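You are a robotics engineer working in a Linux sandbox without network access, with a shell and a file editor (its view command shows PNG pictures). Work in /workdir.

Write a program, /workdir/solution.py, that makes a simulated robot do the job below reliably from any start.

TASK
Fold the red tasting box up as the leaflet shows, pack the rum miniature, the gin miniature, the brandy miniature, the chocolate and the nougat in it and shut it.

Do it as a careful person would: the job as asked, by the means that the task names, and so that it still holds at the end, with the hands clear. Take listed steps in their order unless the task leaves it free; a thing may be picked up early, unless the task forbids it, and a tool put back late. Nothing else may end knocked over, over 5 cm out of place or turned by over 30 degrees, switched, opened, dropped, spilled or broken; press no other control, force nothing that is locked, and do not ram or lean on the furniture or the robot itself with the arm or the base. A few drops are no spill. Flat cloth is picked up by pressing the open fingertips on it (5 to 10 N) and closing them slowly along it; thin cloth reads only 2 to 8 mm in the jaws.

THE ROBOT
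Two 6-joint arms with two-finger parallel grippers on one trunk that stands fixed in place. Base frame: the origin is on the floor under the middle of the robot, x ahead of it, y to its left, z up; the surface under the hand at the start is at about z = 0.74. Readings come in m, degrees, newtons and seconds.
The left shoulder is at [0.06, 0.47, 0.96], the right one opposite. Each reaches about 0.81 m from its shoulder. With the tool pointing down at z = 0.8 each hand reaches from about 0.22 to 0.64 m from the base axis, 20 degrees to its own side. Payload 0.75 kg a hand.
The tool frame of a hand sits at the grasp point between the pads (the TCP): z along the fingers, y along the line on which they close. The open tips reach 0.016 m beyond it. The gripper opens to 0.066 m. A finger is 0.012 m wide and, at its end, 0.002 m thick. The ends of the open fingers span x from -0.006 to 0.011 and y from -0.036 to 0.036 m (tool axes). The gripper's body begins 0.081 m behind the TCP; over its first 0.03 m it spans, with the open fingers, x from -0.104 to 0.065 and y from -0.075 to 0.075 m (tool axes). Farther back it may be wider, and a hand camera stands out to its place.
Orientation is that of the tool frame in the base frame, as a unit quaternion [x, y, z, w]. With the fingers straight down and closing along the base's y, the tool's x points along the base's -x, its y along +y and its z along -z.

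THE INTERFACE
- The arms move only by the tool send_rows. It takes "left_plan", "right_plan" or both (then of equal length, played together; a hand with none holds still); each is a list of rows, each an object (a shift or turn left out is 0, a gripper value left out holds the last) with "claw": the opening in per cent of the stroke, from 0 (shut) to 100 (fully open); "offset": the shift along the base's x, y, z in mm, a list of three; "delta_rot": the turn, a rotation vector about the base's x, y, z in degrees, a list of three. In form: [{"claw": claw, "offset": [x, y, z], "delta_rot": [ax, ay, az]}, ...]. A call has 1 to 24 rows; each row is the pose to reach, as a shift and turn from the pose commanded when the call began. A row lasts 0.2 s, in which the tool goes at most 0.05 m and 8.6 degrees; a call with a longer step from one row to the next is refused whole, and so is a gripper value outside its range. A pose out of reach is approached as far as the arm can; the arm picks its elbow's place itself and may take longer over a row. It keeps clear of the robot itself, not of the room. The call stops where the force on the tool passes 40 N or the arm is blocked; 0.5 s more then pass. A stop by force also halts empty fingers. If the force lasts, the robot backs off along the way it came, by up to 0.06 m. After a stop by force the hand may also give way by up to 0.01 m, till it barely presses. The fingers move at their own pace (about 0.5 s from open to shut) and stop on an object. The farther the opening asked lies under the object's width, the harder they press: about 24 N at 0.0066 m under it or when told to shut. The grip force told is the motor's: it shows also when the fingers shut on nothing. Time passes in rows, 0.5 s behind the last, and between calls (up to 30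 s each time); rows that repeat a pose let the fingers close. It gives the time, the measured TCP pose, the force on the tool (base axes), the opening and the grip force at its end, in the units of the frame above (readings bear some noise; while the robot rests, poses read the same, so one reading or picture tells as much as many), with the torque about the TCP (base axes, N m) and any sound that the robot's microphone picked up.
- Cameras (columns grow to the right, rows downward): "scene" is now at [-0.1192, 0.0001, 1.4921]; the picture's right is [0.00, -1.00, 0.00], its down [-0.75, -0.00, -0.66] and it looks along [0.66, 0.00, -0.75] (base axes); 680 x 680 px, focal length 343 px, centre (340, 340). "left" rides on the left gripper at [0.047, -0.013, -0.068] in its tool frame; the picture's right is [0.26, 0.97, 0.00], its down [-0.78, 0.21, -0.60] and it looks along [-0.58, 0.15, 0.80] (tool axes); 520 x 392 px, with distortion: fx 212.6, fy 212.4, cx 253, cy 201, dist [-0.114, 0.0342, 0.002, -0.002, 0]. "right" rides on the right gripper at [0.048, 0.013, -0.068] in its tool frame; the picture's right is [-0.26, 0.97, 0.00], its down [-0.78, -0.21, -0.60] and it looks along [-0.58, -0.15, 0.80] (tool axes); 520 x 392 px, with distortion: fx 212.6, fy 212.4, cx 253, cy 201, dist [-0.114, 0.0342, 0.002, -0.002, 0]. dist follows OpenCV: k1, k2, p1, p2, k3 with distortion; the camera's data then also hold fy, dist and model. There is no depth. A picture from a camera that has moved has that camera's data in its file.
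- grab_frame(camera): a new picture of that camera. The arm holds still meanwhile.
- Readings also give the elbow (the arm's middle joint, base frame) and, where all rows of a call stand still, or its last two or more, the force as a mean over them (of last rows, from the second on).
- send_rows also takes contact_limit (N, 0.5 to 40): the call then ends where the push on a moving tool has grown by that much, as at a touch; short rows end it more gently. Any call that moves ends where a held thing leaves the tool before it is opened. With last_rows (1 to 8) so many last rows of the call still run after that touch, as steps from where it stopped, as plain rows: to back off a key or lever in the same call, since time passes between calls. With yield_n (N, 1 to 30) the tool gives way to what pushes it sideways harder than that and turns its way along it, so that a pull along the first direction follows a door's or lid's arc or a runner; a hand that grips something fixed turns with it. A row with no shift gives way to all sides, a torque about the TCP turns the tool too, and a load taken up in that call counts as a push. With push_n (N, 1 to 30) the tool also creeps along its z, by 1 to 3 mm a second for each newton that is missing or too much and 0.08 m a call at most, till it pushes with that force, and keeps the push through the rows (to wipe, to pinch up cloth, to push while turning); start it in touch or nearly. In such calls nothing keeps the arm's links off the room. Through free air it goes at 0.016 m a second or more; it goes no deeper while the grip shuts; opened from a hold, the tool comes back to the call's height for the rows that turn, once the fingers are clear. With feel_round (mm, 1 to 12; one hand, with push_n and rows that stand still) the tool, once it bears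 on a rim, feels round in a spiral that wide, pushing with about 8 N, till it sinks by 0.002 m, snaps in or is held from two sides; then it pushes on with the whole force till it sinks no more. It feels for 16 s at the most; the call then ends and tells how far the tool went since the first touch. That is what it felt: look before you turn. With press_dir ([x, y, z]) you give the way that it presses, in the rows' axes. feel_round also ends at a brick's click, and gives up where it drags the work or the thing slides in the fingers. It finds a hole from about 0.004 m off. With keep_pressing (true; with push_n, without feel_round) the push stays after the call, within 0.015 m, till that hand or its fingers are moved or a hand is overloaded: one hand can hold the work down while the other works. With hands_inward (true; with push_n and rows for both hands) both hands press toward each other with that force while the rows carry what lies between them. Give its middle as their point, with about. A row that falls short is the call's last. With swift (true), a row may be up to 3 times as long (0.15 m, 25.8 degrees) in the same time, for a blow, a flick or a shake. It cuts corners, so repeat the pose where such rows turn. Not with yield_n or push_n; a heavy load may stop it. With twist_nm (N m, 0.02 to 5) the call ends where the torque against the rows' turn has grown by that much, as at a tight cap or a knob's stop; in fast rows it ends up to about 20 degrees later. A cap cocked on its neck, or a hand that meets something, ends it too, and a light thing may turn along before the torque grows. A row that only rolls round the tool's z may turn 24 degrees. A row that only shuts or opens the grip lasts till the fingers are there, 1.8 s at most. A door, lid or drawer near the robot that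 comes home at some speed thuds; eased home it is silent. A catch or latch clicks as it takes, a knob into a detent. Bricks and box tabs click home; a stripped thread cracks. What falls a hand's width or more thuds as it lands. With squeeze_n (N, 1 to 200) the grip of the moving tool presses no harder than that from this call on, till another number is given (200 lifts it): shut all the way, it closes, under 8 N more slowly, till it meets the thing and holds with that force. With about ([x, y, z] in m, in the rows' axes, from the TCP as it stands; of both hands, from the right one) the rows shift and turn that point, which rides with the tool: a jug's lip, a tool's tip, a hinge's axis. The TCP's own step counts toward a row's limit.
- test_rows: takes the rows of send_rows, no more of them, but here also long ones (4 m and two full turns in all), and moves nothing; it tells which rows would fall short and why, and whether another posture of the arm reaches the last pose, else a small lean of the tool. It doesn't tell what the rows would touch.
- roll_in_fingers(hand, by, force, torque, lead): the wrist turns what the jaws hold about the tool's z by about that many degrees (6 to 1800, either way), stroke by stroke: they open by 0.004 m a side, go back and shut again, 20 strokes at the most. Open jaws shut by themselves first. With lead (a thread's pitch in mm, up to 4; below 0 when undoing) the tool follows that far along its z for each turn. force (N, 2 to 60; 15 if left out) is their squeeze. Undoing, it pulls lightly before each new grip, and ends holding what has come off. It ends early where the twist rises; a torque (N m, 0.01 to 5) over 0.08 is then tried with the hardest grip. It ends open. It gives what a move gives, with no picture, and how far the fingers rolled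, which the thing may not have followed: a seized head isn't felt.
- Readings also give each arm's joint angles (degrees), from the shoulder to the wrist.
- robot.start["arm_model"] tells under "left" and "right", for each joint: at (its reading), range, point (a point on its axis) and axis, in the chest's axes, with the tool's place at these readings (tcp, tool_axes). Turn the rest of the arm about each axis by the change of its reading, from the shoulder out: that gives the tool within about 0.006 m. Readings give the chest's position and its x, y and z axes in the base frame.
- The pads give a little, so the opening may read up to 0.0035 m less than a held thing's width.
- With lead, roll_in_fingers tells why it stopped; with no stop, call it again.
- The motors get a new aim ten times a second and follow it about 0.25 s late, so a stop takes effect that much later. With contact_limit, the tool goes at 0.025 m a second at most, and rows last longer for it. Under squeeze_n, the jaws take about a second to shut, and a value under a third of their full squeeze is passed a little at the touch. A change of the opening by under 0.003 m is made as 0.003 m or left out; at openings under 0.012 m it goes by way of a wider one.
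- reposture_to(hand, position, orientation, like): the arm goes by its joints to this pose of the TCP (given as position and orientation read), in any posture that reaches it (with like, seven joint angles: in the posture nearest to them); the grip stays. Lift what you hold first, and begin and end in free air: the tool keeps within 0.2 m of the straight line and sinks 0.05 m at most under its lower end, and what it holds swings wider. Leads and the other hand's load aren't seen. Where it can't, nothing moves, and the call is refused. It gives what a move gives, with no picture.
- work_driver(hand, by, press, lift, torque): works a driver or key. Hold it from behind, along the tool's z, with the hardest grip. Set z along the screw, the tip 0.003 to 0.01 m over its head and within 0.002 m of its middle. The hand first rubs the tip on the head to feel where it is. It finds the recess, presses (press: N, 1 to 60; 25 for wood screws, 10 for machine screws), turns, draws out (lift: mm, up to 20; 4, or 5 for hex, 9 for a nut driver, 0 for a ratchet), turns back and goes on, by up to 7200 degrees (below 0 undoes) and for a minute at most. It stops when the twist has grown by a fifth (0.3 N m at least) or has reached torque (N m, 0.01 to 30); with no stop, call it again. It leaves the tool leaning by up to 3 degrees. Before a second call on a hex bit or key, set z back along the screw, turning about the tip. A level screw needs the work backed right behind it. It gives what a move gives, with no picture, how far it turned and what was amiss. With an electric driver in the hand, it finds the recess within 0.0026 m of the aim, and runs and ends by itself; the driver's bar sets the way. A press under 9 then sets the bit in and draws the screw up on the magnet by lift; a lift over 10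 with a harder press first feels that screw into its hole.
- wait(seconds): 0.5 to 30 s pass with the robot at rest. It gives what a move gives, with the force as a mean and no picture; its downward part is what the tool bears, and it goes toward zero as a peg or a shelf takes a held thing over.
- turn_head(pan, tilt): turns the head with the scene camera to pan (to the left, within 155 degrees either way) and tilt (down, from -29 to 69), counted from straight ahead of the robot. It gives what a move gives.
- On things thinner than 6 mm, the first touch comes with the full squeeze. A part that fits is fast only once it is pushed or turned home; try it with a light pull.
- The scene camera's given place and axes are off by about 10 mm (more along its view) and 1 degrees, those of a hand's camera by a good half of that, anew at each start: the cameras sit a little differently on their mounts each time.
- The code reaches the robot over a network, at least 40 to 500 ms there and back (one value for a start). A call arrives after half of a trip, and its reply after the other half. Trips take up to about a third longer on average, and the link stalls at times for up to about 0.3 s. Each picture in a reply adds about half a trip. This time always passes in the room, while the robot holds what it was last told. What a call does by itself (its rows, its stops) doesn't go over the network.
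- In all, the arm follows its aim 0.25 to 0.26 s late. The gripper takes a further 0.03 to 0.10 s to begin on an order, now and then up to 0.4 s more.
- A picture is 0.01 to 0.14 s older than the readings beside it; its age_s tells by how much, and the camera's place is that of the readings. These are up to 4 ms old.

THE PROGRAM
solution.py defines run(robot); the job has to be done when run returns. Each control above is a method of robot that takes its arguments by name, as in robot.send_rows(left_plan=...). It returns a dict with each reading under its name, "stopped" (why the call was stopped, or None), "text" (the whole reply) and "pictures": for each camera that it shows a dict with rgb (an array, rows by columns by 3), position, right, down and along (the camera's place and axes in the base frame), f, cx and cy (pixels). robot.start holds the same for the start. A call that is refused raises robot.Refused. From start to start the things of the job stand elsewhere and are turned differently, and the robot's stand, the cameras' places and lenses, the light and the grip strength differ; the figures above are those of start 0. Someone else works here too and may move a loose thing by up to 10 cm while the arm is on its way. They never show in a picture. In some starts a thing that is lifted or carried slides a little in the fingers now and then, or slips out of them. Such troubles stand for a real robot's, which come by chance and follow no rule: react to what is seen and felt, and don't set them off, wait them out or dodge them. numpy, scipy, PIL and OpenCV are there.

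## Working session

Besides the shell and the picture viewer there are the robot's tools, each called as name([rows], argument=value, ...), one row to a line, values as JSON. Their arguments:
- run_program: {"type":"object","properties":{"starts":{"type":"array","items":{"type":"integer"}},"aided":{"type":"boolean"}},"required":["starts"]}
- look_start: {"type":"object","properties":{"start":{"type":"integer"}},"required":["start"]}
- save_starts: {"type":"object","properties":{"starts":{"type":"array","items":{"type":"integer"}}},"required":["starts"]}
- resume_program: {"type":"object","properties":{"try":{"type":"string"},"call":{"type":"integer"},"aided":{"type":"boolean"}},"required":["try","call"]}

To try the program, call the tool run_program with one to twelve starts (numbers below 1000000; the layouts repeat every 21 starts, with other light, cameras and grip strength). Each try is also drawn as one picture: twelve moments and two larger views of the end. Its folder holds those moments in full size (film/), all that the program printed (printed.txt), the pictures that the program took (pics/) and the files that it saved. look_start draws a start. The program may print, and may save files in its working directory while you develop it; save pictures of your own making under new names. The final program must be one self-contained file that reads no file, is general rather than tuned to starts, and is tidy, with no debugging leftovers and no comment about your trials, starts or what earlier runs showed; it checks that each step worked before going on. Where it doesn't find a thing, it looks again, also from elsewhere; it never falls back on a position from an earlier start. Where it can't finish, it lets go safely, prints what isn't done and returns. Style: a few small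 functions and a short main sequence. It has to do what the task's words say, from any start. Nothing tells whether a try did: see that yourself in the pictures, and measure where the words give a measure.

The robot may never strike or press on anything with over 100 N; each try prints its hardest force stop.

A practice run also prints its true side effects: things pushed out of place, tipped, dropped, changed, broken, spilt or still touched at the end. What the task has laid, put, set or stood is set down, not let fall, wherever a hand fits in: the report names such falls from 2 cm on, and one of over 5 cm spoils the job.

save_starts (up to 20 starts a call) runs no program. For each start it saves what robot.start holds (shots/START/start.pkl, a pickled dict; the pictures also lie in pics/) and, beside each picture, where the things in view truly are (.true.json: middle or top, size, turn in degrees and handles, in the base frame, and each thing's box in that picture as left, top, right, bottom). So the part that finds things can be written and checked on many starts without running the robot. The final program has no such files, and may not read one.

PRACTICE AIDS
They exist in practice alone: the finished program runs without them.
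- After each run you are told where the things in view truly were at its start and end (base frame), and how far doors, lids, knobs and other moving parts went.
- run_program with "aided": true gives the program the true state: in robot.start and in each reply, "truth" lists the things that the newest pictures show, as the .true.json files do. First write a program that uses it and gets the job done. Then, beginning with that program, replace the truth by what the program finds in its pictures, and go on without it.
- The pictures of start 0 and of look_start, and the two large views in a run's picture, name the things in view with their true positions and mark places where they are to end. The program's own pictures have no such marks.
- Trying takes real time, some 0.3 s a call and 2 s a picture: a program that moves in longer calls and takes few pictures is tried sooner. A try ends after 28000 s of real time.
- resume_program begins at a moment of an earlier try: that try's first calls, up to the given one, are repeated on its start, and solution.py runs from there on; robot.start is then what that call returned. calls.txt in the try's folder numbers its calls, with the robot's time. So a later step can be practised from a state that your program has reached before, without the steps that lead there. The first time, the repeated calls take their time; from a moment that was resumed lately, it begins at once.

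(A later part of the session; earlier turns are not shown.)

View /workdir/v/a.png

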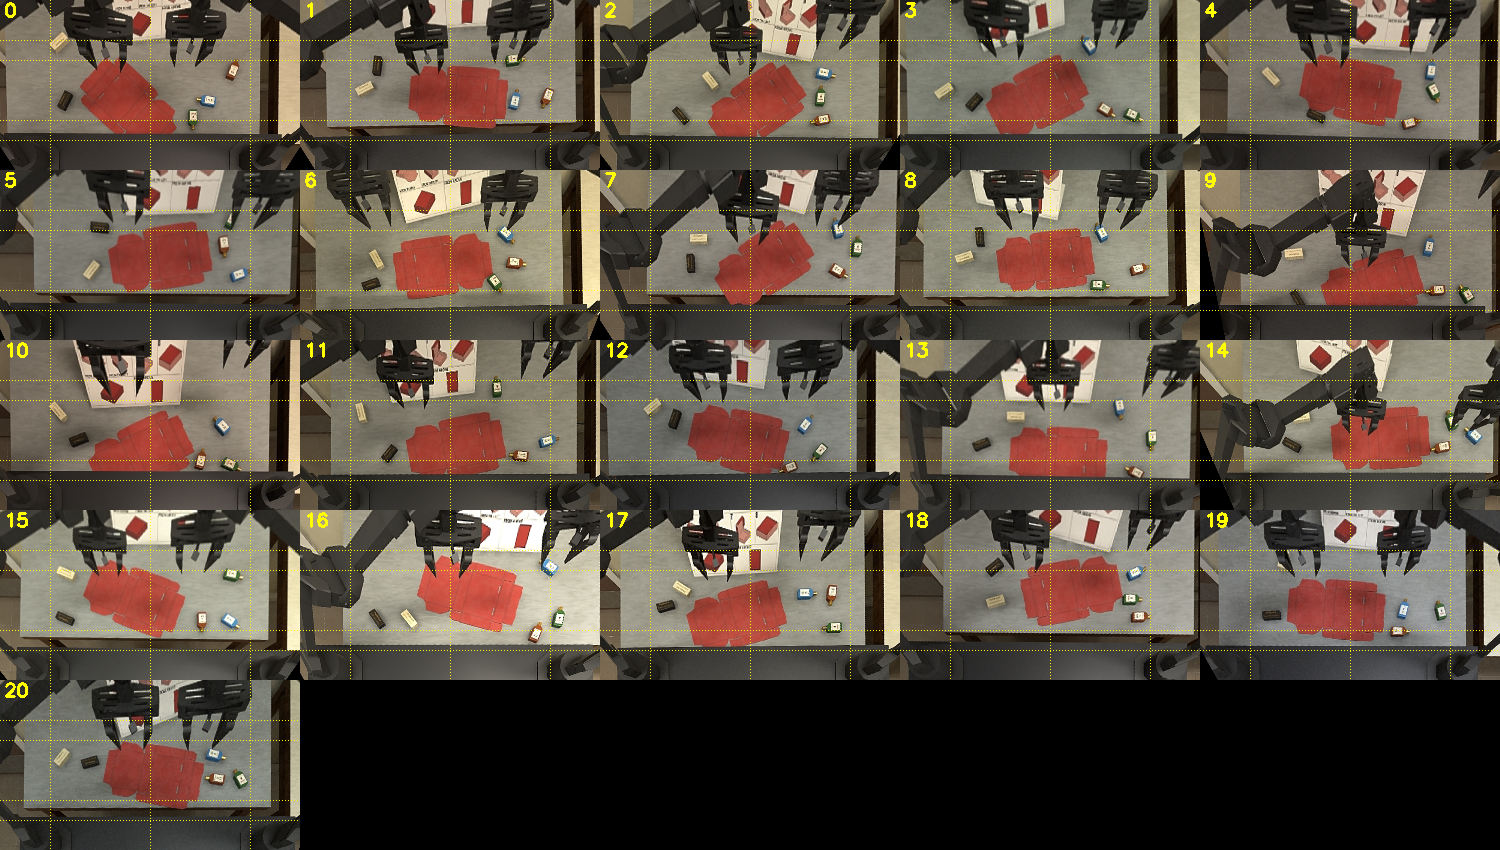

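```bash
cd /workdir && ls
```

```text
__pycache__
an1.py
an2.py
an3.py
an4.py
dev.py
dry.py
dry2.py
e1.py
e10.py
e11.py
e12.py
e13.py
e14.py
e15.py
e16.py
e17.py
e18.py
e19.py
e2.py
e20.py
e21.py
e22.py
e23.py
e24.py
e25.py
e26.py
e27.py
e28.py
e29.py
e3.py
e30.py
e31.py
e32.py
e33.py
e34.py
e35.py
e36.py
e37.py
e38.py
e39.py
e4.py
e40.py
e41.py
e42.py
e43.py
e44.py
e45.py
e46.py
e5.py
e6.py
e7.py
e8.py
e9.py
err19.pkl
ffit.py
fold.py
kin.py
lay.py
lib.py
mk
pics
rig.py
runs
sheet.py
shots
solution.py
start0
steps.py
steps2.py
steps3.py
steps4.py
steps5.py
steps6.py
tfit.py
tmpl.py
v
vis.py
```

```bash
cd /workdir && cat mk && cat lib.py vis.py
```

```text
#!/bin/sh
cd /workdir; cat lib.py vis.py rig.py fold.py dev.py "$@" > solution.py; python3 -m py_compile solution.py
import re
from collections import namedtuple

import numpy as np
import cv2
from scipy.ndimage import map_coordinates
from scipy.spatial.transform import Rotation as Rot

HANDS = ("left", "right")
SHOULDER = {"left": np.array([0.06, 0.47, 0.96]), "right": np.array([0.06, -0.47, 0.96])}
LIMITS = np.array([[-175, 175], [-104, 70], [2, 178], [-175, 175], [-105, 126], [-175, 175]], float)
UP = np.array([0.0, 0.0, 1.0])


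def unit(v):
    v = np.asarray(v, float)
    return v / np.linalg.norm(v)


def turn(axis, degrees):
    return cv2.Rodrigues(unit(axis) * np.radians(degrees))[0]


def spun(vector):
    return cv2.Rodrigues(np.radians(vector))[0]


def rotvec(R):
    return np.degrees(Rot.from_matrix(R).as_rotvec())


def frame(z, y=None, x=None):
    z = unit(z)
    if y is None:
        y = np.cross(z, x)
    y = unit(np.asarray(y, float) - z * np.dot(y, z))
    return np.column_stack([np.cross(y, z), y, z])


def joints(hand, p, R, near=(0, 0, 0, 0, 60, 0)):
    """Joint angles for a tool pose, in the wrist posture nearest to near; None if the arm is too short."""
    w = p - 0.2 * R[:, 2] - SHOULDER[hand]
    upper, fore, skew = np.hypot(0.0595, 0.3), 0.3, np.arctan2(0.0595, 0.3)
    c = (w @ w - upper ** 2 - fore ** 2) / (2 * upper * fore)
    if abs(c) > 1:
        return None
    bend = np.arccos(c)
    lift = np.arctan2(np.hypot(w[0], w[1]), w[2]) - np.arctan2(fore * np.sin(bend), upper + fore * c) - skew
    pan, lift, elbow = np.degrees([np.arctan2(w[1], w[0]), lift, bend + skew])
    W = (turn(UP, pan) @ turn([0, 1, 0], lift + elbow)).T @ R
    m = -1 if hand == "left" else 1
    wrists = np.degrees([[m * np.arctan2(s * W[1, 2], s * W[0, 2]), s * np.arccos(np.clip(W[2, 2], -1, 1)),
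                          m * np.arctan2(s * W[2, 1], -s * W[2, 0])] for s in (1, -1)])
    return np.r_[m * pan, lift, elbow, min(wrists, key=lambda v: np.square(v - near[3:]).sum())]


def links(hand, q):
    """A point on each joint's axis, the axes, and the tool's pose, for joint angles q."""
    m = -1 if hand == "left" else 1
    p, R, points, axes = SHOULDER[hand], np.eye(3), [], []
    for angle, axis, link in zip(q, ([0, 0, m], [0, 1, 0], [0, 1, 0], [0, 0, m], [0, 1, 0], [0, 0, m]),
                                 ([0, 0, 0], [0.0595, 0, 0.3], [0, 0, 0.2], [0, 0, 0.1], [0, 0, 0.1], [0, 0, 0.1])):
        points.append(p)
        axes.append(R @ axis)
        R = R @ turn(axis, angle)
        p = p + R @ link
    return np.array(points), np.array(axes), (p, R)


def joint_torques(hand, q, load):
    """What the joints must give for the tool to exert load = [force, torque about the TCP]."""
    points, axes, (p, _) = links(hand, q)
    return ((np.cross(p - points, load[:3]) + load[3:]) * axes).sum(1)


def droop(hand, q):
    """Degrees by which each joint sinks under the arm's own weight."""
    points, axes, (p, R) = links(hand, q)
    masses = ((1, 0.3 * points[1] + 0.7 * points[2], 0.8), (2, points[3], 0.85), (4, p - 0.11 * R[:, 2], 0.85))
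    torque = sum((np.cross(c - points, -9.8 * m * UP) * axes).sum(1) * (np.arange(6) <= k) for k, c, m in masses)
    return torque * [0, 0.135, 0.16, 0.6, 0.2, 0]


def margin(hand, p, R):
    q = joints(hand, p, R)
    if q is None:
        return -99.0
    return min((q - LIMITS[:, 0]).min(), (LIMITS[:, 1] - q).min(), q[2] - 25)

# ---------------------------------------------------------------- seeing
TABLE = 0.74
BOARD = 0.003


def mirrored(half):
    return half + [(-x, y) for x, y in half[::-1]]


def blank_panels():
    """name -> (parent, a point on the crease, direction away from it, outline), in mm on the flat blank."""
    panels = {
        "bottom": (None, (0, 0), (0, 1), mirrored([(101.5, -76.5), (101.5, 76.5)])),
        "front": ("bottom", (0, -76.5), (0, -1), mirrored([(102.6, -124), (102.6, -76.5)])),
        "rim": ("front", (0, -124), (0, -1), mirrored([(98.5, -131), (99, -124)])),
        "inner": ("rim", (0, -131), (0, -1), mirrored(
            [(38.3, -177.1), (40.3, -180), (71.4, -180), (73.4, -177.1), (95.8, -177.1), (98.5, -131)])),
        "back": ("bottom", (0, 76.5), (0, 1), mirrored([(101, 76.5), (101, 124)])),
        "lid": ("back", (0, 124), (0, 1), mirrored([(97.3, 124), (97.3, 268.3)])),
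        "flap": ("lid", (0, 268.3), (0, 1), mirrored([(92.2, 268.3), (80.3, 307.7)])),
    }
    for s, tag in ((1, "+"), (-1, "-")):
        for name, parent, crease, away, outline in (
            ("side", "bottom", (101.5, 0), (1, 0), [(101.5, -73.5), (149.3, -73.5), (149.3, 73.5), (101.5, 73.5)]),
            ("fore", "side" + tag, (126, -73.5), (0, -1),
             [(104.8, -132.9), (137.4, -132.9), (147.4, -112.6), (147.4, -73.5), (104.8, -73.5)]),
            ("hind", "side" + tag, (126, 73.5), (0, 1),
             [(104.8, 73.5), (147.4, 73.5), (147.4, 109.1), (137.4, 129.1), (104.8, 129.1)]),
            ("wing", "lid", (97.3, 200), (1, 0),
             [(97.3, 131.2), (107.6, 134.4), (118.4, 143.8), (127.7, 157.3), (136.8, 175.3), (136.8, 245.9), (97.3, 261.4)]),
        ):
            panels[name + tag] = (parent, (s * crease[0], crease[1]), (s * away[0], away[1]),
                                  [(s * x, y) for x, y in outline[::s]])
    return panels


def rim_samples(outline, gap=4.0):
    """Points along an anticlockwise outline and the outward normal at each."""
    points, normals = [], []
    for a, b in zip(np.array(outline, float), np.roll(outline, -1, 0)):
        n = int(np.linalg.norm(b - a) / gap)
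        points += [(*(a + (b - a) * (i + 0.5) / n) / 1000, 0) for i in range(n)]
        normals += [(*unit([b[1] - a[1], a[0] - b[0]]), 0)] * n
    return np.array(points), np.array(normals)


PANELS = blank_panels()
HINGES = list(PANELS)[1:]
RIMS = {name: rim_samples(panel[3]) for name, panel in PANELS.items()}


def panel_poses(box):
    """box = [x, y, yaw, hinge angles...] -> name: (origin, axes) that carry flat-blank points into the base frame."""
    poses = {"bottom": (np.array([box[0], box[1], TABLE + BOARD / 2]), turn(UP, box[2]))}
    for name, angle in zip(HINGES, box[3:]):
        parent, crease, away, _ = PANELS[name]
        o, R = poses[parent]
        pivot, fold = np.array([*crease, 0]) / 1000, turn([away[1], -away[0], 0], angle)
        poses[name] = (o + R @ (pivot - fold @ pivot), R @ fold)
    return poses


def project(pic, q):
    """Pixels of points given in the camera's frame; NaN outside its cone."""
    z = np.where(q[:, 2] > 0.005, q[:, 2], np.nan)
    x, y = q[:, 0] / z, q[:, 1] / z
    k1, k2, p1, p2 = pic.get("dist", np.zeros(5))[:4]
    r2 = x * x + y * y
    g = np.where(r2 < 4, 1 + k1 * r2 + k2 * r2 * r2, np.nan)
    return np.column_stack([(x * g + 2 * p1 * x * y + p2 * (r2 + 2 * x * x)) * pic["f"] + pic["cx"] - 0.5,
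                            (y * g + p1 * (r2 + 2 * y * y) + 2 * p2 * x * y) * pic.get("fy", pic["f"]) + pic["cy"] - 0.5])


def sample(image, pixels, fill=np.nan):
    at = np.nan_to_num(pixels, nan=-9)
    return map_coordinates(image, [at[..., 1], at[..., 0]], order=1, cval=fill, output=np.float32)


def find_edges(field, at, normal, reach, least):
    """Along each normal, the nearby place where the field falls most steeply (NaN where it doesn't)."""
    s = np.arange(-reach - 1.5, reach + 1.6, 0.5)
    profile = sample(field, at[:, None] + normal[:, None] * s[:, None])
    fall, s = np.nan_to_num(profile[:, :-4] - profile[:, 4:], nan=-999), s[2:-2]
    peak = (fall[:, 1:-1] >= fall[:, :-2]) & (fall[:, 1:-1] >= fall[:, 2:]) & (np.minimum(fall[:, :-2], fall[:, 2:]) > -999)
    k = 1 + (peak * fall[:, 1:-1] * np.exp(-0.5 * (s[1:-1] / reach) ** 2)).argmax(1)
    rows = np.arange(len(k))
    a, b, c = (fall[rows, k + j] for j in (-1, 0, 1))
    offset = s[k] + 0.25 * (a - c) / np.minimum(a - 2 * b + c, -1e-6)
    return np.where(peak[rows, k - 1] & (b > least), offset, np.nan)


def fit_edges(pic, model, measure, mean, cov, reaches, start=None):
    """Robust update of an estimate (mean, cov) so that a model's edges lie on those of a picture.

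    model(x) gives edge points and tangents in the camera's frame, measure(x, pixels, normals, reach) how far along
    its normal each edge really lies. Returns the estimate, its covariance and which points agree with it."""
    x, prior = np.array(mean if start is None else start, float), np.linalg.inv(cov)
    probes = np.diag(np.sqrt(np.diag(cov)) * 1e-3)
    for reach in reaches:
        points, tangents = model(x)
        at = project(pic, points)
        along = project(pic, points + 1e-4 * tangents) - at
        normal = along[:, ::-1] * [-1, 1] / np.linalg.norm(along, axis=1)[:, None]
        offset = measure(x, at, normal, reach)
        ok = np.isfinite(offset)
        J = np.column_stack([((project(pic, model(x + e)[0][ok]) - at[ok]) * normal[ok]).sum(1) / e.sum() for e in probes])
        J, r, step = np.nan_to_num(J), offset[ok], np.zeros(len(x))
        for scale in reach * np.array([0.6, 0.4, 0.25, 0.25]):
            w = (1 + ((r - J @ step) / scale) ** 2) ** -2 / (2 * scale) ** 2
            info = prior + J.T @ (J * w[:, None])
            step = np.linalg.solve(info, J.T @ (w * r) + prior @ (mean - x))
        x = x + step
    ok[ok] = np.abs(r - J @ step) < 1.0
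    return x, np.linalg.inv(info), ok


def nudged(pose, error):
    """A pose moved by error = [shift in m, turn in degrees about its own origin]."""
    return pose[0] + error[:3], Rot.from_rotvec(np.radians(error[3:])).as_matrix() @ pose[1]


def camera_pose(pic):
    return np.array(pic["position"]), frame(pic["along"], y=pic["down"])


def finger_edges(opening):
    """Points and tangents along the two fingers' outlines as a hand camera sees them, in the tool frame."""
    points, tangents = [], []
    for s in (1, -1):
        for a, b, n in (((15.28, 15.09, -14), (9.11, 2.37, 16), 20), ((9.11, 0, 16), (-0.57, 0, 16.05), 4),
                        ((-0.57, 0, 16.05), (-18.57, 4.95, -34), 25)):
            a, b = ((np.array(v) / 1000 + [0, opening / 2, 0]) * [1, s, 1] for v in (a, b))
            points += [a + (b - a) * (i + 0.8) / (n + 0.6) for i in range(n)]
            tangents += [s * unit(b - a)] * n
    return np.array(points), np.array(tangents)


def find_mount(pic, nominal, opening):
    """Where a hand's camera really sits in the tool frame, from the outline of the open fingers."""
    points, tangents = finger_edges(opening)
    field = -60 * np.log(pic["rgb"].max(2).astype(np.float32) + 30)

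    def model(x):
        p, R = nudged(nominal, x)
        return (points - p) @ R, tangents @ R

    x, _, ok = fit_edges(pic, model, lambda x, at, n, reach: find_edges(field, at, n, reach, 9), np.zeros(6),
                         np.diag(np.square([0.004, 0.004, 0.006, 0.3, 0.3, 0.3])), (30, 24, 16, 9, 5, 3, 2))
    return nudged(nominal, x), ok.mean()


def redness(pic):
    """How red each pixel is; NaN on and beside the robot's black parts, which hide edges."""
    rgb = pic["rgb"].astype(np.float32)
    red = rgb[..., 0] - rgb[..., 1:].mean(2)
    size = 7 if "dist" in pic else 3
    dark = cv2.morphologyEx(((rgb.max(2) < 85) & (red < 20)).astype(np.uint8), cv2.MORPH_OPEN, np.ones((size, size)))
    return np.where(cv2.dilate(dark, np.ones((size, size))) > 0, np.nan, red)


def box_edges(box, eye):
    """Points and tangents along all panels' rims, in the frame of a camera at eye = (place, axes)."""
    points, tangents = [], []
    for name, (o, R) in panel_poses(box).items():
        at, out = RIMS[name]
        facing = np.sign((eye[0] - o) @ R[:, 2])
        points.append((o + at @ R.T + facing * BOARD / 2 * R[:, 2] - eye[0]) @ eye[1])
        tangents.append(facing * np.cross(UP, out) @ R.T @ eye[1])
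    return np.vstack(points), np.vstack(tangents)


def silhouette(pic, at):
    mask = np.zeros(pic["rgb"].shape[:2], np.uint8)
    for rim in np.split(at, np.cumsum([len(r[0]) for r in RIMS.values()])[:-1]):
        rim = rim[np.isfinite(rim[:, 0])]
        if len(rim) > 2:
            cv2.fillPoly(mask, [np.round(rim * 16).astype(np.int32)], 1, shift=4)
    return cv2.morphologyEx(mask, cv2.MORPH_CLOSE, np.ones((3, 3)))


def outline_measure(pic):
    field = redness(pic)

    def measure(x, at, normal, reach):
        free = sample(silhouette(pic, at), at + 2.5 * normal, 1) < 0.5
        return np.where(free, find_edges(field, at, normal, reach, 18), np.nan)
    return measure
```

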